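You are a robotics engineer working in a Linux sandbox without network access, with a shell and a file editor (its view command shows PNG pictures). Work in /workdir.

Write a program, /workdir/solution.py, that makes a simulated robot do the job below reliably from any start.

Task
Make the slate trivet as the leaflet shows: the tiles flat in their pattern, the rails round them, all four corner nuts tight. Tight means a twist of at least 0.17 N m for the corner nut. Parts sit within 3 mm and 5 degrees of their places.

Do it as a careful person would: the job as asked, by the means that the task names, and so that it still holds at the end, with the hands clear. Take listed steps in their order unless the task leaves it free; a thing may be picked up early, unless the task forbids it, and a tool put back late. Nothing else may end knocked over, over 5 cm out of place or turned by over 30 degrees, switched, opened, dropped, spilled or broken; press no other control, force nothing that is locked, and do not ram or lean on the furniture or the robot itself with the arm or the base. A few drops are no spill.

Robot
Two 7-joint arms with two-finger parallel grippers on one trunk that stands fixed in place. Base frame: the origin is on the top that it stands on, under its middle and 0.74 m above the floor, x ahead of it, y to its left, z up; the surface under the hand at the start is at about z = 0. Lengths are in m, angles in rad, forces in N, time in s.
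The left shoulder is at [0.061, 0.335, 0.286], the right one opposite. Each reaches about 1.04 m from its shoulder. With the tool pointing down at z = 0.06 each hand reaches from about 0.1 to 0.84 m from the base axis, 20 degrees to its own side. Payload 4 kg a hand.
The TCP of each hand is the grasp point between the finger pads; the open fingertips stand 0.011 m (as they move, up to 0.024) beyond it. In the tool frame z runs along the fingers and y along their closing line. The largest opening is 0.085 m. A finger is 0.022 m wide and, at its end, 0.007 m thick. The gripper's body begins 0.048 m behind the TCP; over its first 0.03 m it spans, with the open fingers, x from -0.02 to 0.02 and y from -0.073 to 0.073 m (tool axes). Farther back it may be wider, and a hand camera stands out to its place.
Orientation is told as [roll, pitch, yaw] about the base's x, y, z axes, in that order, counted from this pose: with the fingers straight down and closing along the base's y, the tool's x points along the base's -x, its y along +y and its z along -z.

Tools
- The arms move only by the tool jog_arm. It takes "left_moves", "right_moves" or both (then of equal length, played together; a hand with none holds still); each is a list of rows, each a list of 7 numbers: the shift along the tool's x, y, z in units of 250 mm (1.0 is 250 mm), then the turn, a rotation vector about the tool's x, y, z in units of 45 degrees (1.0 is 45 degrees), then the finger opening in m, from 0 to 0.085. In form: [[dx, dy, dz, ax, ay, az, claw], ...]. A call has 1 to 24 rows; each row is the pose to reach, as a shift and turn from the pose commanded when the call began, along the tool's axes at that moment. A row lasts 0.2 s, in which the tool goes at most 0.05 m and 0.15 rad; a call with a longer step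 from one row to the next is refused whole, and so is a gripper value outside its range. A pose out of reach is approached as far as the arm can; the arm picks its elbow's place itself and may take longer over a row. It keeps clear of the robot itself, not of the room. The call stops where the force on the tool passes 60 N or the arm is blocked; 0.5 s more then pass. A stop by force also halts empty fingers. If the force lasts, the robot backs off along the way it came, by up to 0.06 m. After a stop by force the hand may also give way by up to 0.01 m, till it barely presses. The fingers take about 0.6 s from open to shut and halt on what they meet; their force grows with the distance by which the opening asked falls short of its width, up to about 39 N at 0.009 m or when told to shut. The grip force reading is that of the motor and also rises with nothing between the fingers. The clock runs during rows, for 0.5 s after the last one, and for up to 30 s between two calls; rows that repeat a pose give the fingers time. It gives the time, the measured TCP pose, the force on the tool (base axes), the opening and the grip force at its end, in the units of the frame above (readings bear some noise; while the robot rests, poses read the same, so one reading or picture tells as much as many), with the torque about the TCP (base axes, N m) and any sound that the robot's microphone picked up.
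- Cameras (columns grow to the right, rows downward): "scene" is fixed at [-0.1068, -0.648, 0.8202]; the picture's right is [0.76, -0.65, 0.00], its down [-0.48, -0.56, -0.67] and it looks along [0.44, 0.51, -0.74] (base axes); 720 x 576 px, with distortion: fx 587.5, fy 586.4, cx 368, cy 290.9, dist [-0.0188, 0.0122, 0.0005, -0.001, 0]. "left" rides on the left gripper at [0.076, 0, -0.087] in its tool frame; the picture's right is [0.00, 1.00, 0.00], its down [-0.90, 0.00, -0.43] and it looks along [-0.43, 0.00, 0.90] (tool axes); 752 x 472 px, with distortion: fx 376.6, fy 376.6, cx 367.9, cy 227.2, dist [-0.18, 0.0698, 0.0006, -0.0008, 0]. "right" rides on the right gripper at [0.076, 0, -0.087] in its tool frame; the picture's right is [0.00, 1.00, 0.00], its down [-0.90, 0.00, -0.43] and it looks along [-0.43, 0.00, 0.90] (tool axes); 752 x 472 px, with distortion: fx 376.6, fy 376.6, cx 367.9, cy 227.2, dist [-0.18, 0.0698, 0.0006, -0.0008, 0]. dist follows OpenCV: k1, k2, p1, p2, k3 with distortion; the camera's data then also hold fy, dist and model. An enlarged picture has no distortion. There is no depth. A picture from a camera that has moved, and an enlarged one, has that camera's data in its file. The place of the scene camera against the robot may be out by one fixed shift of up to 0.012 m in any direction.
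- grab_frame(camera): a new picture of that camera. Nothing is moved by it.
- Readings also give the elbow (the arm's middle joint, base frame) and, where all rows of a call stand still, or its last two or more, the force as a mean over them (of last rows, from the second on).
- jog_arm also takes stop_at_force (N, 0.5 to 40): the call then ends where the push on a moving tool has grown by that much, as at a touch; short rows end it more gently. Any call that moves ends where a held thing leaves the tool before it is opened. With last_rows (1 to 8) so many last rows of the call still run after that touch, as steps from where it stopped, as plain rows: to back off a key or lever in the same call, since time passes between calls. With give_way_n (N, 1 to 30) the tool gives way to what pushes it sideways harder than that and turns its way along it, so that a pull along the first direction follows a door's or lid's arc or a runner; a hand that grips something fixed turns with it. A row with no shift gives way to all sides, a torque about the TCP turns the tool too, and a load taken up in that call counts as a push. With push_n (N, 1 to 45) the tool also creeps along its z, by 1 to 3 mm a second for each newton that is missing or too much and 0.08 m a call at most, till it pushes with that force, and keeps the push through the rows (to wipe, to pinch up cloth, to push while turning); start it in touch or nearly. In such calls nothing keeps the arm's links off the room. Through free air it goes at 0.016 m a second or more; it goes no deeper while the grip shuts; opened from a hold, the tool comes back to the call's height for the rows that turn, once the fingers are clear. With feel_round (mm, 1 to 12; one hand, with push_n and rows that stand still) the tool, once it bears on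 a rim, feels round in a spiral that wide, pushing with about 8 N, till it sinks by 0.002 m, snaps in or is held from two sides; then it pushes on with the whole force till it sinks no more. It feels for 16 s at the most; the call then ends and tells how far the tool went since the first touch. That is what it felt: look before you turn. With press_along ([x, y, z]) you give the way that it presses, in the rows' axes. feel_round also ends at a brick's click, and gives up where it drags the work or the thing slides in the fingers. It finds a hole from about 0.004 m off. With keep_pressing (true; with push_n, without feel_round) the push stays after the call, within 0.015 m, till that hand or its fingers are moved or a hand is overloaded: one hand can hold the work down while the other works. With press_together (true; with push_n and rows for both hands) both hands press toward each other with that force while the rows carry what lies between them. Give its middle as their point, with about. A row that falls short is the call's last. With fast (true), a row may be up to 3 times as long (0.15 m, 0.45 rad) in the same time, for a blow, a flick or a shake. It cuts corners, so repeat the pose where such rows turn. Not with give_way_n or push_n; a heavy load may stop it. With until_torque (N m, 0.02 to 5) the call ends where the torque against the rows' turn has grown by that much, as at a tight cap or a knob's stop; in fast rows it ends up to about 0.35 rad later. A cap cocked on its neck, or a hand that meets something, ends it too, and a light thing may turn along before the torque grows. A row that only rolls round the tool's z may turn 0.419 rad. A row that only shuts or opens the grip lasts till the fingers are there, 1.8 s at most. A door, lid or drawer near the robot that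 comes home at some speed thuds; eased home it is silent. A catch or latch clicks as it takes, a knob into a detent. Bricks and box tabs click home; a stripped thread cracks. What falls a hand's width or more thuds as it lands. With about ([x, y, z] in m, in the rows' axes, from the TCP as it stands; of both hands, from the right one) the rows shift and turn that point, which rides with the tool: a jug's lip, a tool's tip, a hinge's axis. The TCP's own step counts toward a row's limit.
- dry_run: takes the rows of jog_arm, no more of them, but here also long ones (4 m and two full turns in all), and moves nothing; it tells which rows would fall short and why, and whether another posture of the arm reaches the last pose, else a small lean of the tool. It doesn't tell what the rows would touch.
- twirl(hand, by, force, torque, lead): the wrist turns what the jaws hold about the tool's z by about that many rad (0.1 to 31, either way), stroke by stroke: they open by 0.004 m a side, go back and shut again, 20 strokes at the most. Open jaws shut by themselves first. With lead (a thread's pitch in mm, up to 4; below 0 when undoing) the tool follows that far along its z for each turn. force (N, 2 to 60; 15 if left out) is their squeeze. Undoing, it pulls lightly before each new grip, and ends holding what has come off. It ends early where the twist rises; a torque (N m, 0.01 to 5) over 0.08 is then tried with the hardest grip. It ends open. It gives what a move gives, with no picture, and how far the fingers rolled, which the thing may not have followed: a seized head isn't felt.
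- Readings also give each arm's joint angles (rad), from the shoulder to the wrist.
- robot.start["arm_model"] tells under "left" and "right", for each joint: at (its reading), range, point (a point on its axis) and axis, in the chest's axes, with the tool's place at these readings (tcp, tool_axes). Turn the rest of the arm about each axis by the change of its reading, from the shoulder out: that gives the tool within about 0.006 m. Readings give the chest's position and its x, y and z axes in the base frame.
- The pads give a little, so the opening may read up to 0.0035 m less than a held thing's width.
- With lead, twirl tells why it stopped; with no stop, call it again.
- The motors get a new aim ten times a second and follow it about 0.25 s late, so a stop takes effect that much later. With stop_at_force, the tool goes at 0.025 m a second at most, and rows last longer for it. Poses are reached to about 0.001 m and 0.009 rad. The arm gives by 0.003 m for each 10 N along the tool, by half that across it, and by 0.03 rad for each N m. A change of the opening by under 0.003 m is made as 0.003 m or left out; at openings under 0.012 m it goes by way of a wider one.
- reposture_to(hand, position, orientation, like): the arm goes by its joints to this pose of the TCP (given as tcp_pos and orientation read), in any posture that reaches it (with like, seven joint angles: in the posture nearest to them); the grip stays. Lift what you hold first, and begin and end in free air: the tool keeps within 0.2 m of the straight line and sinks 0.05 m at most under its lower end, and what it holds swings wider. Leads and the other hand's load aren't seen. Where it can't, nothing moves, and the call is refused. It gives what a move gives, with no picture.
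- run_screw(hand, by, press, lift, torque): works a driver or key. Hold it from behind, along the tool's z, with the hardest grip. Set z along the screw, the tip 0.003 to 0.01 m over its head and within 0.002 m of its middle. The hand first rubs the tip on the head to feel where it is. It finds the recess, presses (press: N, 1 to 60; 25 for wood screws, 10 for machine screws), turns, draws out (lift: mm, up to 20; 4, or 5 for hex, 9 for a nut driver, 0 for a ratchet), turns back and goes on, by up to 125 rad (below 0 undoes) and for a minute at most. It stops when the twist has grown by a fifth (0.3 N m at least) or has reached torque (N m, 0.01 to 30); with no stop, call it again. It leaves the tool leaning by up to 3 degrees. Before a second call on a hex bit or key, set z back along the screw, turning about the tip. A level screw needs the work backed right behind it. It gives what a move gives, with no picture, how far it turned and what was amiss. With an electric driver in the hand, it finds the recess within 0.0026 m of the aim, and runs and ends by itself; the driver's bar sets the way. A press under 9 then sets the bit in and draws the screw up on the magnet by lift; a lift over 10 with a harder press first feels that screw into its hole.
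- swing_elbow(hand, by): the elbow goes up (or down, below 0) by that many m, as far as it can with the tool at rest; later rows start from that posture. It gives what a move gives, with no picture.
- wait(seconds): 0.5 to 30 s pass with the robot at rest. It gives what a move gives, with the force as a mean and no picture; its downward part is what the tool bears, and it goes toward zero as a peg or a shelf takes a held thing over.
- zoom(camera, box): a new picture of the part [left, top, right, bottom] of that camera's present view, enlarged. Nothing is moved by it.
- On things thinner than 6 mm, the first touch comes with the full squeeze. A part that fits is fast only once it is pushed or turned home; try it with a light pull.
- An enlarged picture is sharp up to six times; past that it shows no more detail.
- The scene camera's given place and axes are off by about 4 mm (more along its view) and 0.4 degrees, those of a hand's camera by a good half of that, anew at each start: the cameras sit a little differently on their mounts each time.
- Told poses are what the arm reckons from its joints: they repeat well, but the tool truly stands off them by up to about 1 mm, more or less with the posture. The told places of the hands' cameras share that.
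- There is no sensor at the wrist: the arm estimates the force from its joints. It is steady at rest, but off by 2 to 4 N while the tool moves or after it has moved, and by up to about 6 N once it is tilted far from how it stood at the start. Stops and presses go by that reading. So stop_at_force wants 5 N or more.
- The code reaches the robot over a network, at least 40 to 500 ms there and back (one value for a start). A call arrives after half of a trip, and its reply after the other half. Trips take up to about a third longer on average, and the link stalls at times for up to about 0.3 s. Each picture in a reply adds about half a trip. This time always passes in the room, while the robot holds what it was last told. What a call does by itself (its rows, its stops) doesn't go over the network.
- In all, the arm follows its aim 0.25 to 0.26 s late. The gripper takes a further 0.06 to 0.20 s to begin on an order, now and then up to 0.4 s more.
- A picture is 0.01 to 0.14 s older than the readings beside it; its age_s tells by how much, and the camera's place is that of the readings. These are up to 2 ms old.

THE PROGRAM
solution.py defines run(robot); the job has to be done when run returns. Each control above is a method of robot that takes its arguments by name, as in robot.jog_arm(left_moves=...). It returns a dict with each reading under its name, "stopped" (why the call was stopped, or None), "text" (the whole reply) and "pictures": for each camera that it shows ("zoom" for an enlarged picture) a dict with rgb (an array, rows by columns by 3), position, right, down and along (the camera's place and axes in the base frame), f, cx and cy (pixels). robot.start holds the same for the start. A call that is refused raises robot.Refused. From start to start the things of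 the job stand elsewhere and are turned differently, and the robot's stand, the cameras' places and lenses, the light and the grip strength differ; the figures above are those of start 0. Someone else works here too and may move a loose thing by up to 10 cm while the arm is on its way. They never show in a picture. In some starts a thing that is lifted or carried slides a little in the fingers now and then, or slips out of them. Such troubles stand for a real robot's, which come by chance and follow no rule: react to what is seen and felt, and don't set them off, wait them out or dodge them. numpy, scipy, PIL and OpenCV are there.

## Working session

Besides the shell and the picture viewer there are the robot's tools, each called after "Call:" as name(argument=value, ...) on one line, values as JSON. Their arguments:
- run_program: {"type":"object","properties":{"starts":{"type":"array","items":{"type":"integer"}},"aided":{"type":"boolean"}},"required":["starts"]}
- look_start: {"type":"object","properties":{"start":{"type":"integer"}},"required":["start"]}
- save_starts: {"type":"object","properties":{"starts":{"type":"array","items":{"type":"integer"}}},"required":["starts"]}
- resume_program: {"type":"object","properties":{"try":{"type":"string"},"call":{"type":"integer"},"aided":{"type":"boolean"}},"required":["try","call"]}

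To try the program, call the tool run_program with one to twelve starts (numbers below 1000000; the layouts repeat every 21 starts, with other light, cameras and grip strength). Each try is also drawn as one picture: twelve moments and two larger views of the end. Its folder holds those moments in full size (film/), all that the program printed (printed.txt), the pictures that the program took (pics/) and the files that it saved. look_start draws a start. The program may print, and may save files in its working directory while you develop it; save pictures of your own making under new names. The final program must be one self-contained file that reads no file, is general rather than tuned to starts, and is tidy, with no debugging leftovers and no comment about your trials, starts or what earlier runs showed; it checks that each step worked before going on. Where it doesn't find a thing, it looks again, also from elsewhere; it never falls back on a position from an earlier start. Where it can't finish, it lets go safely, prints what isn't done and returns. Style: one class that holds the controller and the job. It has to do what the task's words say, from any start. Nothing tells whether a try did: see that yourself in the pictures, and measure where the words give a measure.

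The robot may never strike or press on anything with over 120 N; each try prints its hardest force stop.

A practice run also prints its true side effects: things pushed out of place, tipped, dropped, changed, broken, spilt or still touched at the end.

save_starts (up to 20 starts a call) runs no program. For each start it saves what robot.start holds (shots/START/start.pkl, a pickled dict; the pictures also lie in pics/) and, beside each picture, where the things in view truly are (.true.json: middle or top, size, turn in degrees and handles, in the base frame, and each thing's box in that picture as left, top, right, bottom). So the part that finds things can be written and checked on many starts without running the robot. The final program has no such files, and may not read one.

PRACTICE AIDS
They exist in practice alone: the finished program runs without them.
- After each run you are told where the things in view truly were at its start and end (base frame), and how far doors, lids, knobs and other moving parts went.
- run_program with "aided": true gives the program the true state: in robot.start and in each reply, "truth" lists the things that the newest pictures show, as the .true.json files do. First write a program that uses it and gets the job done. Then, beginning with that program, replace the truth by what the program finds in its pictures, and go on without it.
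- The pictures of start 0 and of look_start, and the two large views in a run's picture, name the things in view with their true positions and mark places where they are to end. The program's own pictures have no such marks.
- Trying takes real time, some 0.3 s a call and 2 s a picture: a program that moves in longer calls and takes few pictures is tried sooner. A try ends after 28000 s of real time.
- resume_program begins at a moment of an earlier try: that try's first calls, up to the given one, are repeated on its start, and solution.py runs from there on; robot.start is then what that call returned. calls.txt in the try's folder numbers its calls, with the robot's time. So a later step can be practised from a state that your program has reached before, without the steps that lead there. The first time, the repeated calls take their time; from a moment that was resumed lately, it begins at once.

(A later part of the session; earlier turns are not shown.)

Call:
run_program(starts=[54,57,42,44,51,69,83,74], aided=true)

```text
start 54: the program ran to its end; ended at 1603 s after 788 calls; force stops 0; side effects: none; picture: runs/036_start54/film.png
truly, at the start (base frame, m): trivet board middle [0.402, -0.14, 0.025], turned -89.0 degrees; long rail middle [0.141, -0.13, 0.008], turned 92.0 degrees; short rail middle [0.35, 0.057, 0.008], turned 0.0 degrees; long rail middle [0.234, -0.173, 0.008], turned -89.0 degrees; short rail middle [0.402, -0.336, 0.008], turned 4.0 degrees; orange square tile middle [0.258, 0.119, 0.006], turned 153.0 degrees; orange square tile middle [0.146, -0.582, 0.006], turned 97.0 degrees; green square tile middle [0.283, -0.418, 0.006], turned -102.0 degrees; green square tile middle [0.225, 0.329, 0.006], turned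 150.0 degrees; beige corner tile middle [0.569, 0.242, 0.006], turned -99.0 degrees; beige corner tile middle [0.325, -0.508, 0.006], turned -105.0 degrees; beige corner tile middle [0.457, -0.432, 0.006], turned -68.0 degrees; beige corner tile middle [0.393, 0.136, 0.006], turned -104.0 degrees; black end tile middle [0.46, -0.533, 0.006], turned 72.0 degrees; grey end tile middle [0.268, 0.206, 0.006], turned -65.0 degrees; grey end tile middle [0.517, 0.111, 0.006], turned -178.0 degrees
truly, at the end (base frame, m): trivet board middle [0.401, -0.141, 0.025], turned -89.0 degrees; long rail middle [0.485, -0.14, 0.028], turned 91.0 degrees; short rail middle [0.4, -0.016, 0.028], turned 1.0 degrees; long rail middle [0.318, -0.142, 0.028], turned -89.0 degrees; short rail middle [0.402, -0.266, 0.028], turned 1.0 degrees; orange square tile middle [0.365, -0.141, 0.026], turned 136.0 degrees; orange square tile middle [0.436, -0.141, 0.026], turned -135.0 degrees; green square tile middle [0.402, -0.176, 0.026], turned -134.0 degrees; green square tile middle [0.4, -0.106, 0.026], turned 46.0 degrees; beige corner tile middle [0.439, -0.104, 0.026], turned -179.0 degrees; beige corner tile middle [0.44, -0.177, 0.026], turned 90.0 degrees; beige corner tile middle [0.365, -0.179, 0.026], turned 1.0 degrees; beige corner tile middle [0.363, -0.104, 0.026], turned -89.0 degrees; black end tile middle [0.437, -0.23, 0.026], turned 91.0 degrees; grey end tile middle [0.435, -0.051, 0.026], turned -90.0 degrees; grey end tile middle [0.367, -0.231, 0.026], turned 91.0 degrees
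  103.7 s  [51] long rail laid, 0.6 mm and 0.1 degrees off
  111.3 s  [57] the long rail slipped out of the right hand
  141.0 s  [83] long rail laid, 0.6 mm and 0.1 degrees off
  165.9 s  [107] orange tile laid, 1.2 mm and 0.2 degrees off
  194.3 s  [134] orange tile laid, 0.7 mm and 0.4 degrees off
  219.0 s  [158] green tile laid, 0.8 mm and 0.2 degrees off
  249.3 s  [181] green tile laid, 0.7 mm and 0.1 degrees off
  272.4 s  [205] beige tile laid, 0.4 mm and 0.3 degrees off
  301.1 s  [231] beige tile laid, 0.6 mm and 0.1 degrees off
  313.6 s  [238] the beige tile slipped out of the right hand
  326.4 s  [249] there is no room to set the beige tile down
  380.9 s  [301] beige tile laid, 0.5 mm and 0.4 degrees off
  407.9 s  [322] beige tile laid, 0.9 mm and 0.2 degrees off
  416.6 s  [328] the black tile slipped out of the right hand
  430.7 s  [340] the black tile slipped out of the right hand
  461.6 s  [363] black tile laid, 1.0 mm and 0.1 degrees off
  499.8 s  [391] black tile laid, 1.2 mm and 0.4 degrees off
  503.4 s  [393] the grey tile isn't where it was
  540.4 s  [421] grey tile laid, 0.9 mm and 0.2 degrees off
  569.6 s  [436] the grey tile slipped out of the right hand
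  589.6 s  [453] the grey tile stopped 16 mm above its place
  595.3 s  [461] the grey tile stopped 12 mm above its place
  614.5 s  [482] grey tile laid, 0.9 mm and 0.0 degrees off
  636.5 s  [503] short rail laid, 0.2 mm and 0.0 degrees off
  659.5 s  [524] short rail laid, 1.0 mm and 0.1 degrees off
  674.2 s  [537] nut laid, 0.4 mm and 0.0 degrees off
  883.0 s  [586] nut tight
  902.3 s  [603] nut laid, 0.4 mm and 0.0 degrees off
 1102.5 s  [643] nut tight
 1136.1 s  [670] nut laid, 0.3 mm and 0.0 degrees off
 1340.2 s  [709] nut tight
 1380.2 s  [743] nut laid, 0.4 mm and 0.0 degrees off
 1598.1 s  [785] nut tight
 1602.6 s  [788] the trivet is finished

start 57: the program ran to its end; ended at 1869 s after 707 calls; force stops 0; side effects: none; picture: runs/036_start57/film.png
truly, at the start (base frame, m): trivet board middle [0.444, -0.088, 0.025], turned 180.0 degrees; long rail middle [0.492, 0.145, 0.008], turned -175.0 degrees; short rail middle [0.638, -0.054, 0.008], turned -90.0 degrees; long rail middle [0.463, 0.066, 0.008], turned 172.0 degrees; short rail middle [0.268, -0.053, 0.008], turned -86.0 degrees; orange square tile middle [0.741, 0.032, 0.006], turned -148.0 degrees; orange square tile middle [0.252, 0.094, 0.006], turned 89.0 degrees; green square tile middle [0.147, -0.324, 0.006], turned -87.0 degrees; green square tile middle [0.779, 0.164, 0.006], turned -27.0 degrees; beige corner tile middle [0.748, -0.259, 0.006], turned -15.0 degrees; beige corner tile middle [0.102, 0.007, 0.006], turned -84.0 degrees; beige corner tile middle [0.167, -0.106, 0.006], turned 128.0 degrees; beige corner tile middle [0.943, 0.005, 0.006], turned 8.0 degrees; black end tile middle [0.388, 0.25, 0.006], turned 75.0 degrees; grey end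 tile middle [0.85, -0.106, 0.006], turned 24.0 degrees; grey end tile middle [0.717, -0.119, 0.006], turned -138.0 degrees
truly, at the end (base frame, m): trivet board middle [0.444, -0.088, 0.025], turned 179.0 degrees; long rail middle [0.444, -0.172, 0.028], turned 179.0 degrees; short rail middle [0.57, -0.09, 0.028], turned -91.0 degrees; long rail middle [0.446, -0.005, 0.028], turned 179.0 degrees; short rail middle [0.319, -0.087, 0.028], turned -91.0 degrees; orange square tile middle [0.443, -0.124, 0.026], turned -136.0 degrees; orange square tile middle [0.444, -0.054, 0.026], turned 134.0 degrees; green square tile middle [0.409, -0.088, 0.026], turned -136.0 degrees; green square tile middle [0.478, -0.089, 0.026], turned -46.0 degrees; beige corner tile middle [0.481, -0.051, 0.026], turned 179.0 degrees; beige corner tile middle [0.407, -0.051, 0.026], turned -91.0 degrees; beige corner tile middle [0.48, -0.126, 0.026], turned 89.0 degrees; beige corner tile middle [0.407, -0.126, 0.026], turned -1.0 degrees; black end tile middle [0.535, -0.054, 0.026], turned -1.0 degrees; grey end tile middle [0.355, -0.053, 0.026], turned -1.0 degrees; grey end tile middle [0.534, -0.124, 0.026], turned 179.0 degrees
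  154.7 s  [61] long rail laid, 0.8 mm and 0.1 degrees off
  171.1 s  [68] the fingers did not close on the long rail as they should
  218.8 s  [95] long rail laid, 0.4 mm and 0.1 degrees off
  238.6 s  [108] orange tile laid, 0.8 mm and 0.0 degrees off
  270.2 s  [130] orange tile laid, 0.2 mm and 0.0 degrees off
  302.1 s  [150] green tile laid, 0.5 mm and 0.1 degrees off
  376.1 s  [186] green tile laid, 0.5 mm and 0.6 degrees off
  407.9 s  [207] beige tile laid, 0.8 mm and 0.2 degrees off
  441.2 s  [229] beige tile laid, 0.3 mm and 0.3 degrees off
  481.4 s  [251] beige tile laid, 0.3 mm and 0.0 degrees off
  540.0 s  [284] beige tile laid, 0.5 mm and 0.1 degrees off
  553.1 s  [290] the black tile slipped out of the left hand
  588.4 s  [312] black tile laid, 1.2 mm and 0.2 degrees off
  640.6 s  [344] black tile laid, 0.3 mm and 0.1 degrees off
  672.0 s  [362] grey tile laid, 0.5 mm and 0.1 degrees off
  723.8 s  [393] grey tile laid, 0.7 mm and 0.1 degrees off
  760.7 s  [419] short rail laid, 1.5 mm and 0.0 degrees off
  787.6 s  [438] short rail laid, 0.7 mm and 0.2 degrees off
  807.5 s  [451] nut laid, 0.7 mm and 0.0 degrees off
 1028.0 s  [490] nut tight
 1038.9 s  [496] the nut slipped out of the left hand
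 1115.8 s  [542] nut laid, 0.8 mm and 0.0 degrees off
 1331.4 s  [580] nut tight
 1362.9 s  [599] nut laid, 0.6 mm and 0.0 degrees off
 1576.7 s  [637] nut tight
 1607.2 s  [651] nut laid, 0.3 mm and 0.0 degrees off
 1848.3 s  [694] nut tight
 1852.1 s  [696] the black tile needs a closer look
 1863.8 s  [704] black tile laid, 0.9 mm and 0.3 degrees off
 1869.2 s  [707] the trivet is finished

start 42: the program ran to its end; ended at 1493 s after 683 calls; force stops 0; side effects: none; picture: runs/036_start42/film.png
truly, at the start (base frame, m): trivet board middle [0.457, -0.118, 0.025], turned -92.0 degrees; long rail middle [0.225, -0.084, 0.008], turned -90.0 degrees; short rail middle [0.352, 0.081, 0.008], turned -6.0 degrees; long rail middle [0.293, -0.187, 0.008], turned -91.0 degrees; short rail middle [0.457, -0.338, 0.008], turned 0.0 degrees; orange square tile middle [0.147, 0.231, 0.006], turned -135.0 degrees; orange square tile middle [0.36, -0.473, 0.006], turned 91.0 degrees; green square tile middle [0.219, -0.29, 0.006], turned -108.0 degrees; green square tile middle [0.304, 0.234, 0.006], turned 27.0 degrees; beige corner tile middle [0.531, 0.163, 0.006], turned -117.0 degrees; beige corner tile middle [0.593, -0.433, 0.006], turned 80.0 degrees; beige corner tile middle [0.156, -0.393, 0.006], turned 171.0 degrees; beige corner tile middle [0.423, 0.253, 0.006], turned -37.0 degrees; black end tile middle [0.358, -0.571, 0.006], turned -103.0 degrees; grey end tile middle [0.319, 0.376, 0.006], turned -157.0 degrees; grey end tile middle [0.546, 0.311, 0.006], turned -159.0 degrees
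truly, at the end (base frame, m): trivet board middle [0.457, -0.119, 0.025], turned -92.0 degrees; long rail middle [0.373, -0.115, 0.028], turned -92.0 degrees; short rail middle [0.463, 0.007, 0.028], turned -2.0 degrees; long rail middle [0.54, -0.121, 0.028], turned -92.0 degrees; short rail middle [0.451, -0.244, 0.028], turned -2.0 degrees; orange square tile middle [0.422, -0.118, 0.026], turned 132.0 degrees; orange square tile middle [0.492, -0.12, 0.026], turned 132.0 degrees; green square tile middle [0.455, -0.154, 0.026], turned -138.0 degrees; green square tile middle [0.458, -0.084, 0.026], turned -47.0 degrees; beige corner tile middle [0.496, -0.084, 0.026], turned 178.0 degrees; beige corner tile middle [0.492, -0.157, 0.026], turned 88.0 degrees; beige corner tile middle [0.421, -0.08, 0.026], turned -93.0 degrees; beige corner tile middle [0.418, -0.154, 0.026], turned -2.0 degrees; black end tile middle [0.488, -0.21, 0.026], turned -92.0 degrees; grey end tile middle [0.495, -0.031, 0.026], turned -92.0 degrees; grey end tile middle [0.418, -0.207, 0.026], turned 87.0 degrees
  112.2 s  [55] long rail laid, 1.1 mm and 0.2 degrees off
  137.3 s  [79] long rail laid, 0.8 mm and 0.1 degrees off
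  163.9 s  [101] orange tile laid, 0.8 mm and 0.3 degrees off
  194.5 s  [126] orange tile laid, 0.8 mm and 0.5 degrees off
  220.8 s  [152] green tile laid, 0.3 mm and 0.2 degrees off
  247.7 s  [173] green tile laid, 0.1 mm and 0.3 degrees off
  275.2 s  [197] beige tile laid, 0.7 mm and 0.2 degrees off
  299.8 s  [218] beige tile laid, 1.0 mm and 0.1 degrees off
  326.2 s  [242] beige tile laid, 0.2 mm and 0.1 degrees off
  354.7 s  [265] beige tile laid, 0.4 mm and 0.4 degrees off
  388.4 s  [295] black tile laid, 1.2 mm and 0.2 degrees off
  413.9 s  [315] black tile laid, 1.0 mm and 0.1 degrees off
  446.9 s  [339] grey tile laid, 0.7 mm and 0.2 degrees off
  484.6 s  [371] grey tile laid, 0.7 mm and 0.4 degrees off
  512.3 s  [395] short rail laid, 1.1 mm and 0.1 degrees off
  536.9 s  [415] short rail laid, 0.5 mm and 0.3 degrees off
  560.1 s  [439] nut laid, 0.1 mm and 0.0 degrees off
  766.1 s  [479] nut tight
  786.5 s  [499] nut laid, 0.8 mm and 0.0 degrees off
  989.3 s  [537] nut tight
 1020.6 s  [561] nut laid, 0.2 mm and 0.0 degrees off
 1244.1 s  [604] nut tight
 1287.2 s  [638] nut laid, 0.4 mm and 0.0 degrees off
 1488.1 s  [680] nut tight
 1492.8 s  [683] the trivet is finished

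start 44: the program ran to its end; ended at 1683 s after 675 calls; force stops 0; side effects: none; picture: runs/036_start44/film.png
truly, at the start (base frame, m): trivet board middle [0.403, 0.01, 0.025], turned -93.0 degrees; long rail middle [0.094, 0.025, 0.008], turned 90.0 degrees; short rail middle [0.384, 0.183, 0.008], turned -1.0 degrees; long rail middle [0.258, -0.018, 0.008], turned -89.0 degrees; short rail middle [0.39, -0.189, 0.008], turned -5.0 degrees; orange square tile middle [0.463, 0.288, 0.006], turned 147.0 degrees; orange square tile middle [0.309, -0.426, 0.006], turned 29.0 degrees; green square tile middle [0.423, -0.367, 0.006], turned 71.0 degrees; beige corner tile middle [0.302, 0.264, 0.006], turned -152.0 degrees; beige corner tile middle [0.603, -0.388, 0.006], turned 117.0 degrees; beige corner tile middle [0.369, -0.269, 0.006], turned 80.0 degrees; beige corner tile middle [0.332, 0.37, 0.006], turned -103.0 degrees; grey end tile middle [0.201, 0.183, 0.006], turned -88.0 degrees; grey end tile middle [0.225, 0.419, 0.006], turned 90.0 degrees; black end tile middle [0.205, -0.45, 0.006], turned 93.0 degrees; corner nut middle [0.024, 0.143, 0.007], turned 83.0 degrees
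truly, at the end (base frame, m): trivet board middle [0.402, 0.009, 0.025], turned -93.0 degrees; long rail middle [0.486, 0.005, 0.028], turned 87.0 degrees; short rail middle [0.408, 0.134, 0.028], turned -2.0 degrees; long rail middle [0.319, 0.013, 0.028], turned -93.0 degrees; short rail middle [0.397, -0.115, 0.028], turned -3.0 degrees; orange square tile middle [0.367, 0.011, 0.026], turned 132.0 degrees; orange square tile middle [0.437, 0.008, 0.026], turned 42.0 degrees; green square tile middle [0.401, -0.026, 0.026], turned 132.0 degrees; green square tile middle [0.404, 0.044, 0.026], turned -138.0 degrees; beige corner tile middle [0.364, -0.026, 0.026], turned -2.0 degrees; beige corner tile middle [0.441, 0.045, 0.026], turned 177.0 degrees; beige corner tile middle [0.438, -0.03, 0.026], turned 87.0 degrees; beige corner tile middle [0.367, 0.049, 0.026], turned -93.0 degrees; black end tile middle [0.372, 0.101, 0.026], turned 87.0 degrees; grey end tile middle [0.442, 0.098, 0.026], turned -92.0 degrees; grey end tile middle [0.363, -0.079, 0.026], turned 88.0 degrees
  106.3 s  [52] long rail laid, 0.8 mm and 0.1 degrees off
  141.7 s  [75] long rail laid, 0.6 mm and 0.0 degrees off
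  165.0 s  [95] orange tile laid, 0.8 mm and 0.5 degrees off
  191.9 s  [118] orange tile laid, 0.0 mm and 0.3 degrees off
  212.5 s  [137] green tile laid, 0.8 mm and 0.0 degrees off
  234.1 s  [155] green tile laid, 0.1 mm and 0.2 degrees off
  258.4 s  [176] beige tile laid, 0.6 mm and 0.1 degrees off
  286.1 s  [198] beige tile laid, 1.1 mm and 0.4 degrees off
  315.0 s  [220] beige tile laid, 0.9 mm and 0.2 degrees off
  357.5 s  [249] beige tile laid, 0.3 mm and 0.2 degrees off
  389.7 s  [275] black tile laid, 0.4 mm and 0.2 degrees off
  439.7 s  [307] black tile laid, 1.2 mm and 0.0 degrees off
  470.6 s  [327] grey tile laid, 0.2 mm and 0.3 degrees off
  500.2 s  [346] grey tile laid, 0.6 mm and 0.0 degrees off
  521.1 s  [365] short rail laid, 0.9 mm and 0.2 degrees off
  541.6 s  [388] short rail laid, 0.7 mm and 0.1 degrees off
  558.4 s  [402] nut laid, 0.7 mm and 0.0 degrees off
  764.5 s  [441] nut tight
  798.4 s  [466] nut laid, 0.4 mm and 0.0 degrees off
 1184.7 s  [532] nut tight
 1223.4 s  [560] nut laid, 0.2 mm and 0.0 degrees off
 1426.2 s  [600] nut tight
 1463.5 s  [631] nut laid, 0.7 mm and 0.0 degrees off
 1676.5 s  [671] nut tight
 1683.0 s  [675] the trivet is finished

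start 51: the program ran to its end; ended at 1040 s after 524 calls; force stops 0; side effects: none; picture: runs/036_start51/film.png
truly, at the start (base frame, m): trivet board middle [0.455, 0.008, 0.025], turned -91.0 degrees; long rail middle [0.19, -0.02, 0.008], turned -86.0 degrees; short rail middle [0.452, 0.22, 0.008], turned 17.0 degrees; long rail middle [0.267, 0.021, 0.008], turned -85.0 degrees; short rail middle [0.406, -0.201, 0.008], turned -5.0 degrees; orange square tile middle [0.409, 0.315, 0.006], turned -112.0 degrees; orange square tile middle [0.094, -0.161, 0.006], turned -153.0 degrees; green square tile middle [0.254, -0.224, 0.006], turned -4.0 degrees; green square tile middle [0.272, 0.498, 0.006], turned -64.0 degrees; beige corner tile middle [0.605, 0.366, 0.006], turned 109.0 degrees; beige corner tile middle [0.185, -0.416, 0.006], turned 108.0 degrees; beige corner tile middle [0.426, -0.344, 0.006], turned 169.0 degrees; beige corner tile middle [0.459, 0.411, 0.006], turned 143.0 degrees; black end tile middle [0.396, -0.47, 0.006], turned 36.0 degrees; grey end tile middle [0.268, 0.223, 0.006], turned 31.0 degrees; grey end tile middle [0.271, 0.331, 0.006], turned -132.0 degrees
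truly, at the end (base frame, m): trivet board middle [0.455, 0.008, 0.025], turned -91.0 degrees; long rail middle [0.539, 0.007, 0.028], turned -91.0 degrees; short rail middle [0.452, 0.22, 0.008], turned 17.0 degrees; long rail middle [0.371, 0.01, 0.028], turned -91.0 degrees; short rail middle [0.406, -0.201, 0.008], turned -5.0 degrees; orange square tile middle [0.42, 0.008, 0.026], turned 134.0 degrees; beige corner tile middle [0.416, -0.028, 0.026], turned -2.0 degrees; beige corner tile middle [0.259, 0.072, 0.003], turned -121.0 degrees; black end tile middle [0.396, -0.47, 0.006], turned 36.0 degrees; grey end tile middle [0.268, 0.223, 0.006], turned 31.0 degrees; grey end tile middle [0.271, 0.331, 0.006], turned -132.0 degrees; black end tile middle [0.643, -0.316, 0.006], turned 113.0 degrees; corner nut middle [0.12, 0.184, 0.007], turned -139.0 degrees; corner nut middle [0.075, 0.125, 0.007], turned 67.0 degrees; corner nut middle [0.673, -0.196, 0.007], turned -117.0 degrees; corner nut middle [0.346, -0.374, 0.007], turned 110.0 degrees
  108.9 s  [53] long rail laid, 1.2 mm and 0.1 degrees off
  132.3 s  [73] long rail laid, 2.0 mm and 0.2 degrees off
  150.4 s  [90] orange tile laid, 0.5 mm and 0.5 degrees off
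  183.5 s  [116] orange tile laid, 1.3 mm and 0.2 degrees off
  211.7 s  [142] green tile laid, 0.3 mm and 0.0 degrees off
  241.4 s  [166] green tile laid, 0.1 mm and 0.0 degrees off
  271.0 s  [191] beige tile laid, 0.7 mm and 0.3 degrees off
  303.8 s  [214] beige tile laid, 1.1 mm and 0.4 degrees off
  337.3 s  [241] beige tile laid, 0.9 mm and 0.1 degrees off
  351.7 s  [248] the beige tile slipped out of the right hand
  372.6 s  [260] there is no room to set the beige tile down
  376.1 s  [262] the beige tile slipped out of the right hand
  433.9 s  [288] the beige tile isn't where it was
  531.0 s  [324] no beige tile can be found
  574.5 s  [340] the beige tile isn't where it was
  585.2 s  [346] the beige tile isn't where it was
  593.8 s  [351] the beige tile isn't where it was
  602.3 s  [356] the beige tile isn't where it was
  610.9 s  [361] the beige tile isn't where it was
  618.1 s  [366] the beige tile isn't where it was
  634.8 s  [373] the beige tile isn't where it was
  649.0 s  [380] the beige tile isn't where it was
  657.0 s  [385] the beige tile isn't where it was
  701.6 s  [404] the right hand has no clear way
  709.9 s  [407] the right hand has no clear way
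  715.1 s  [409] the right hand has no clear way
  720.3 s  [411] the right hand has no clear way
  727.4 s  [414] the beige tile isn't where it was
  730.8 s  [417] the left hand has no clear way
  733.4 s  [418] the left hand has no clear way
  809.8 s  [443] no beige tile can be found
  882.4 s  [468] no beige tile can be found
  945.6 s  [489] the beige tile isn't where it was
 1033.5 s  [522] no beige tile can be found
 1033.5 s  [522] giving up: too much has gone wrong with this step
 1039.9 s  [524] not done: beige tile, black tile, black tile, grey tile, grey tile, short rail, short rail, nut, nut, nut, nut

start 69: the program ran to its end; ended at 1730 s after 693 calls; force stops 0; side effects: none; picture: runs/036_start69/film.png
truly, at the start (base frame, m): trivet board middle [0.447, 0.022, 0.025], turned -91.0 degrees; long rail middle [0.193, 0.029, 0.008], turned -99.0 degrees; short rail middle [0.412, 0.221, 0.008], turned 14.0 degrees; long rail middle [0.297, 0.012, 0.008], turned -92.0 degrees; short rail middle [0.449, -0.179, 0.008], turned -16.0 degrees; orange square tile middle [0.547, 0.435, 0.006], turned -114.0 degrees; orange square tile middle [0.169, -0.283, 0.006], turned 92.0 degrees; green square tile middle [0.413, -0.339, 0.006], turned -45.0 degrees; green square tile middle [0.267, 0.235, 0.006], turned -169.0 degrees; beige corner tile middle [0.564, 0.297, 0.006], turned -161.0 degrees; beige corner tile middle [0.274, -0.24, 0.006], turned 175.0 degrees; beige corner tile middle [0.659, -0.292, 0.006], turned 68.0 degrees; beige corner tile middle [0.33, 0.5, 0.006], turned -31.0 degrees; black end tile middle [0.162, -0.191, 0.006], turned -41.0 degrees; grey end tile middle [0.177, 0.23, 0.006], turned 20.0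 degrees; grey end tile middle [0.348, 0.374, 0.006], turned -85.0 degrees
truly, at the end (base frame, m): trivet board middle [0.448, 0.022, 0.025], turned -91.0 degrees; long rail middle [0.531, 0.021, 0.028], turned -91.0 degrees; short rail middle [0.451, 0.147, 0.028], turned -1.0 degrees; long rail middle [0.364, 0.023, 0.028], turned -91.0 degrees; short rail middle [0.445, -0.104, 0.028], turned -1.0 degrees; orange square tile middle [0.483, 0.021, 0.026], turned 134.0 degrees; orange square tile middle [0.413, 0.023, 0.026], turned 44.0 degrees; green square tile middle [0.446, -0.012, 0.026], turned 44.0 degrees; green square tile middle [0.448, 0.056, 0.026], turned -136.0 degrees; beige corner tile middle [0.487, 0.059, 0.026], turned 179.0 degrees; beige corner tile middle [0.409, -0.015, 0.026], turned -1.0 degrees; beige corner tile middle [0.485, -0.016, 0.026], turned 89.0 degrees; beige corner tile middle [0.411, 0.059, 0.026], turned -91.0 degrees; black end tile middle [0.414, 0.113, 0.026], turned -92.0 degrees; grey end tile middle [0.411, -0.068, 0.026], turned 89.0 degrees; grey end tile middle [0.485, 0.111, 0.026], turned -91.0 degrees
  115.4 s  [51] long rail laid, 0.6 mm and 0.0 degrees off
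  144.3 s  [71] long rail laid, 1.2 mm and 0.1 degrees off
  176.8 s  [92] orange tile laid, 0.8 mm and 0.2 degrees off
  191.7 s  [99] the orange tile slipped out of the right hand
  216.5 s  [114] the orange tile stopped 4 mm above its place
  245.6 s  [138] orange tile laid, 0.6 mm and 0.2 degrees off
  276.2 s  [158] green tile laid, 1.1 mm and 0.2 degrees off
  309.4 s  [182] green tile laid, 0.7 mm and 0.3 degrees off
  338.4 s  [203] beige tile laid, 0.8 mm and 0.1 degrees off
  359.5 s  [214] the beige tile stopped 5 mm above its place
  384.8 s  [236] beige tile laid, 0.9 mm and 0.5 degrees off
  418.1 s  [257] beige tile laid, 0.9 mm and 0.0 degrees off
  456.4 s  [282] beige tile laid, 0.5 mm and 0.0 degrees off
  503.0 s  [314] black tile laid, 1.3 mm and 0.1 degrees off
  566.8 s  [356] black tile laid, 1.0 mm and 0.4 degrees off
  600.2 s  [375] grey tile laid, 0.3 mm and 0.3 degrees off
  649.7 s  [403] grey tile laid, 0.2 mm and 0.1 degrees off
  653.3 s  [405] the black tile needs a closer look
  656.6 s  [407] black tile laid, 0.8 mm and 0.3 degrees off
  688.9 s  [432] short rail laid, 1.0 mm and 0.0 degrees off
  729.1 s  [459] short rail laid, 0.9 mm and 0.4 degrees off
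  748.3 s  [474] nut laid, 0.4 mm and 0.0 degrees off
  973.5 s  [516] nut tight
  993.1 s  [531] nut laid, 0.2 mm and 0.0 degrees off
 1228.3 s  [574] nut tight
 1253.8 s  [595] nut laid, 0.1 mm and 0.0 degrees off
 1480.6 s  [635] nut tight
 1506.5 s  [649] nut laid, 0.3 mm and 0.0 degrees off
 1721.8 s  [689] nut tight
 1729.9 s  [693] the trivet is finished

start 83: the program ran to its end; ended at 1532 s after 690 calls; force stops 0; side effects: none; picture: runs/036_start83/film.png
truly, at the start (base frame, m): trivet board middle [0.435, -0.117, 0.025], turned -50.0 degrees; long rail middle [0.224, -0.247, 0.008], turned 134.0 degrees; short rail middle [0.3, 0.018, 0.008], turned 41.0 degrees; long rail middle [0.332, -0.221, 0.008], turned -42.0 degrees; short rail middle [0.546, -0.273, 0.008], turned 41.0 degrees; orange square tile middle [0.203, 0.024, 0.006], turned -62.0 degrees; orange square tile middle [0.328, -0.419, 0.006], turned 32.0 degrees; green square tile middle [0.48, -0.592, 0.006], turned -170.0 degrees; green square tile middle [0.101, -0.219, 0.006], turned -85.0 degrees; beige corner tile middle [0.314, 0.204, 0.006], turned -39.0 degrees; beige corner tile middle [0.83, -0.137, 0.006], turned 32.0 degrees; beige corner tile middle [0.606, -0.371, 0.006], turned 3.0 degrees; beige corner tile middle [0.133, 0.144, 0.006], turned -33.0 degrees; black end tile middle [0.707, -0.53, 0.006], turned 61.0 degrees; grey end tile middle [0.13, -0.066, 0.006], turned -171.0 degrees; grey end tile middle [0.083, 0.037, 0.006], turned 46.0 degrees
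truly, at the end (base frame, m): trivet board middle [0.435, -0.117, 0.025], turned -50.0 degrees; long rail middle [0.499, -0.063, 0.028], turned 130.0 degrees; short rail middle [0.354, -0.021, 0.028], turned 40.0 degrees; long rail middle [0.371, -0.171, 0.028], turned -50.0 degrees; short rail middle [0.516, -0.212, 0.028], turned 41.0 degrees; orange square tile middle [0.461, -0.095, 0.026], turned -95.0 degrees; orange square tile middle [0.408, -0.139, 0.026], turned 86.0 degrees; green square tile middle [0.458, -0.144, 0.026], turned 175.0 degrees; green square tile middle [0.413, -0.09, 0.026], turned -95.0 degrees; beige corner tile middle [0.382, -0.114, 0.026], turned -50.0 degrees; beige corner tile middle [0.487, -0.12, 0.026], turned 130.0 degrees; beige corner tile middle [0.431, -0.169, 0.026], turned 40.0 degrees; beige corner tile middle [0.439, -0.065, 0.026], turned -140.0 degrees; black end tile middle [0.52, -0.162, 0.026], turned 130.0 degrees; grey end tile middle [0.404, -0.025, 0.026], turned -50.0 degrees; grey end tile middle [0.465, -0.209, 0.026], turned -50.0 degrees
  109.3 s  [61] long rail laid, 1.2 mm and 0.0 degrees off
  131.0 s  [81] long rail laid, 1.7 mm and 0.0 degrees off
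  148.6 s  [98] orange tile laid, 0.9 mm and 0.4 degrees off
  171.9 s  [121] orange tile laid, 1.0 mm and 0.3 degrees off
  199.0 s  [148] green tile laid, 1.0 mm and 0.0 degrees off
  226.0 s  [171] green tile laid, 0.5 mm and 0.1 degrees off
  256.4 s  [199] beige tile laid, 0.4 mm and 0.5 degrees off
  285.3 s  [223] beige tile laid, 1.0 mm and 0.2 degrees off
  315.9 s  [246] beige tile laid, 0.7 mm and 0.2 degrees off
  345.7 s  [267] beige tile laid, 0.6 mm and 0.0 degrees off
  372.2 s  [287] black tile laid, 0.6 mm and 0.1 degrees off
  400.3 s  [309] black tile laid, 0.9 mm and 0.0 degrees off
  429.2 s  [328] grey tile laid, 0.3 mm and 0.0 degrees off
  454.0 s  [341] the right arm has no room to go on
  502.3 s  [364] grey tile laid, 0.4 mm and 0.3 degrees off
  544.0 s  [390] the short rail is hemmed in
  552.9 s  [398] the short rail is hemmed in
  559.9 s  [405] the short rail is hemmed in
  566.4 s  [410] short rail laid, 1.2 mm and 0.5 degrees off
  590.6 s  [433] short rail laid, 1.1 mm and 0.4 degrees off
  608.0 s  [448] nut laid, 0.6 mm and 0.0 degrees off
  815.5 s  [494] nut tight
  830.5 s  [508] nut laid, 0.6 mm and 0.0 degrees off
 1033.1 s  [546] nut tight
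 1053.1 s  [566] nut laid, 0.5 mm and 0.0 degrees off
 1269.1 s  [606] nut tight
 1309.9 s  [634] nut laid, 0.5 mm and 0.0 degrees off
 1517.4 s  [675] nut tight
 1519.4 s  [677] the black tile needs a closer look
 1521.2 s  [679] black tile laid, 0.9 mm and 0.1 degrees off
 1523.1 s  [681] the black tile needs a closer look
 1524.9 s  [683] black tile laid, 0.8 mm and 0.1 degrees off
 1526.5 s  [685] the black tile needs a closer look
 1528.8 s  [687] black tile laid, 0.9 mm and 0.1 degrees off
 1532.0 s  [690] the trivet is finished

start 74: the program ran to its end; ended at 1584 s after 698 calls; force stops 0; side effects: none; picture: runs/036_start74/film.png
truly, at the start (base frame, m): trivet board middle [0.436, -0.131, 0.025], turned -42.0 degrees; long rail middle [0.244, -0.32, 0.008], turned -46.0 degrees; short rail middle [0.316, 0.0, 0.008], turned 45.0 degrees; long rail middle [0.346, -0.241, 0.008], turned -47.0 degrees; short rail middle [0.583, -0.261, 0.008], turned 35.0 degrees; orange square tile middle [0.008, -0.111, 0.006], turned -10.0 degrees; orange square tile middle [0.569, -0.456, 0.006], turned 170.0 degrees; green square tile middle [0.466, -0.466, 0.006], turned -59.0 degrees; green square tile middle [0.138, 0.185, 0.006], turned -101.0 degrees; beige corner tile middle [0.26, 0.088, 0.006], turned -69.0 degrees; beige corner tile middle [0.659, -0.566, 0.006], turned 87.0 degrees; beige corner tile middle [0.649, -0.34, 0.006], turned 31.0 degrees; beige corner tile middle [0.297, 0.317, 0.006], turned -16.0 degrees; black end tile middle [0.435, -0.568, 0.006], turned 129.0 degrees; grey end tile middle [0.151, -0.049, 0.006], turned 43.0 degrees; grey end tile middle [0.43, 0.245, 0.006], turned -118.0 degrees
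truly, at the end (base frame, m): trivet board middle [0.435, -0.131, 0.025], turned -43.0 degrees; long rail middle [0.492, -0.069, 0.028], turned -43.0 degrees; short rail middle [0.344, -0.046, 0.028], turned 47.0 degrees; long rail middle [0.379, -0.193, 0.028], turned -43.0 degrees; short rail middle [0.528, -0.215, 0.028], turned 48.0 degrees; orange square tile middle [0.46, -0.105, 0.026], turned -88.0 degrees; orange square tile middle [0.412, -0.157, 0.026], turned -87.0 degrees; green square tile middle [0.462, -0.155, 0.026], turned 3.0 degrees; green square tile middle [0.411, -0.108, 0.026], turned -88.0 degrees; beige corner tile middle [0.383, -0.134, 0.026], turned -43.0 degrees; beige corner tile middle [0.488, -0.128, 0.026], turned 138.0 degrees; beige corner tile middle [0.437, -0.184, 0.026], turned 48.0 degrees; beige corner tile middle [0.433, -0.079, 0.026], turned -133.0 degrees; black end tile middle [0.526, -0.165, 0.026], turned 137.0 degrees; grey end tile middle [0.392, -0.045, 0.026], turned 137.0 degrees; grey end tile middle [0.478, -0.217, 0.026], turned 138.0 degrees
  116.4 s  [57] long rail laid, 1.6 mm and 0.0 degrees off
  139.9 s  [75] long rail laid, 1.0 mm and 0.1 degrees off
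  166.8 s  [99] orange tile laid, 0.6 mm and 0.2 degrees off
  213.1 s  [132] orange tile laid, 1.0 mm and 0.1 degrees off
  243.7 s  [163] green tile laid, 0.3 mm and 0.1 degrees off
  272.7 s  [186] green tile laid, 1.0 mm and 0.1 degrees off
  297.5 s  [207] beige tile laid, 0.3 mm and 0.0 degrees off
  326.4 s  [230] beige tile laid, 1.0 mm and 0.1 degrees off
  353.2 s  [250] beige tile laid, 0.1 mm and 0.0 degrees off
  363.2 s  [256] the beige tile slipped out of the left hand
  402.3 s  [285] beige tile laid, 0.5 mm and 0.2 degrees off
  444.1 s  [317] black tile laid, 0.8 mm and 0.0 degrees off
  503.0 s  [353] black tile laid, 0.9 mm and 0.0 degrees off
  544.4 s  [375] grey tile laid, 1.0 mm and 0.0 degrees off
  569.8 s  [393] grey tile laid, 0.7 mm and 0.0 degrees off
  573.0 s  [395] the black tile needs a closer look
  582.7 s  [402] black tile laid, 1.1 mm and 0.1 degrees off
  585.5 s  [404] the black tile needs a closer look
  594.5 s  [411] black tile laid, 1.0 mm and 0.0 degrees off
  622.2 s  [436] short rail laid, 1.1 mm and 0.4 degrees off
  643.5 s  [455] short rail laid, 0.9 mm and 0.1 degrees off
  658.9 s  [470] nut laid, 0.5 mm and 0.0 degrees off
  864.9 s  [510] nut tight
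  883.0 s  [525] nut laid, 0.9 mm and 0.0 degrees off
 1103.0 s  [567] nut tight
 1127.4 s  [589] nut laid, 0.4 mm and 0.0 degrees off
 1335.3 s  [628] nut tight
 1372.6 s  [656] nut laid, 0.4 mm and 0.0 degrees off
 1577.3 s  [694] nut tight
 1584.2 s  [698] the trivet is finished
```

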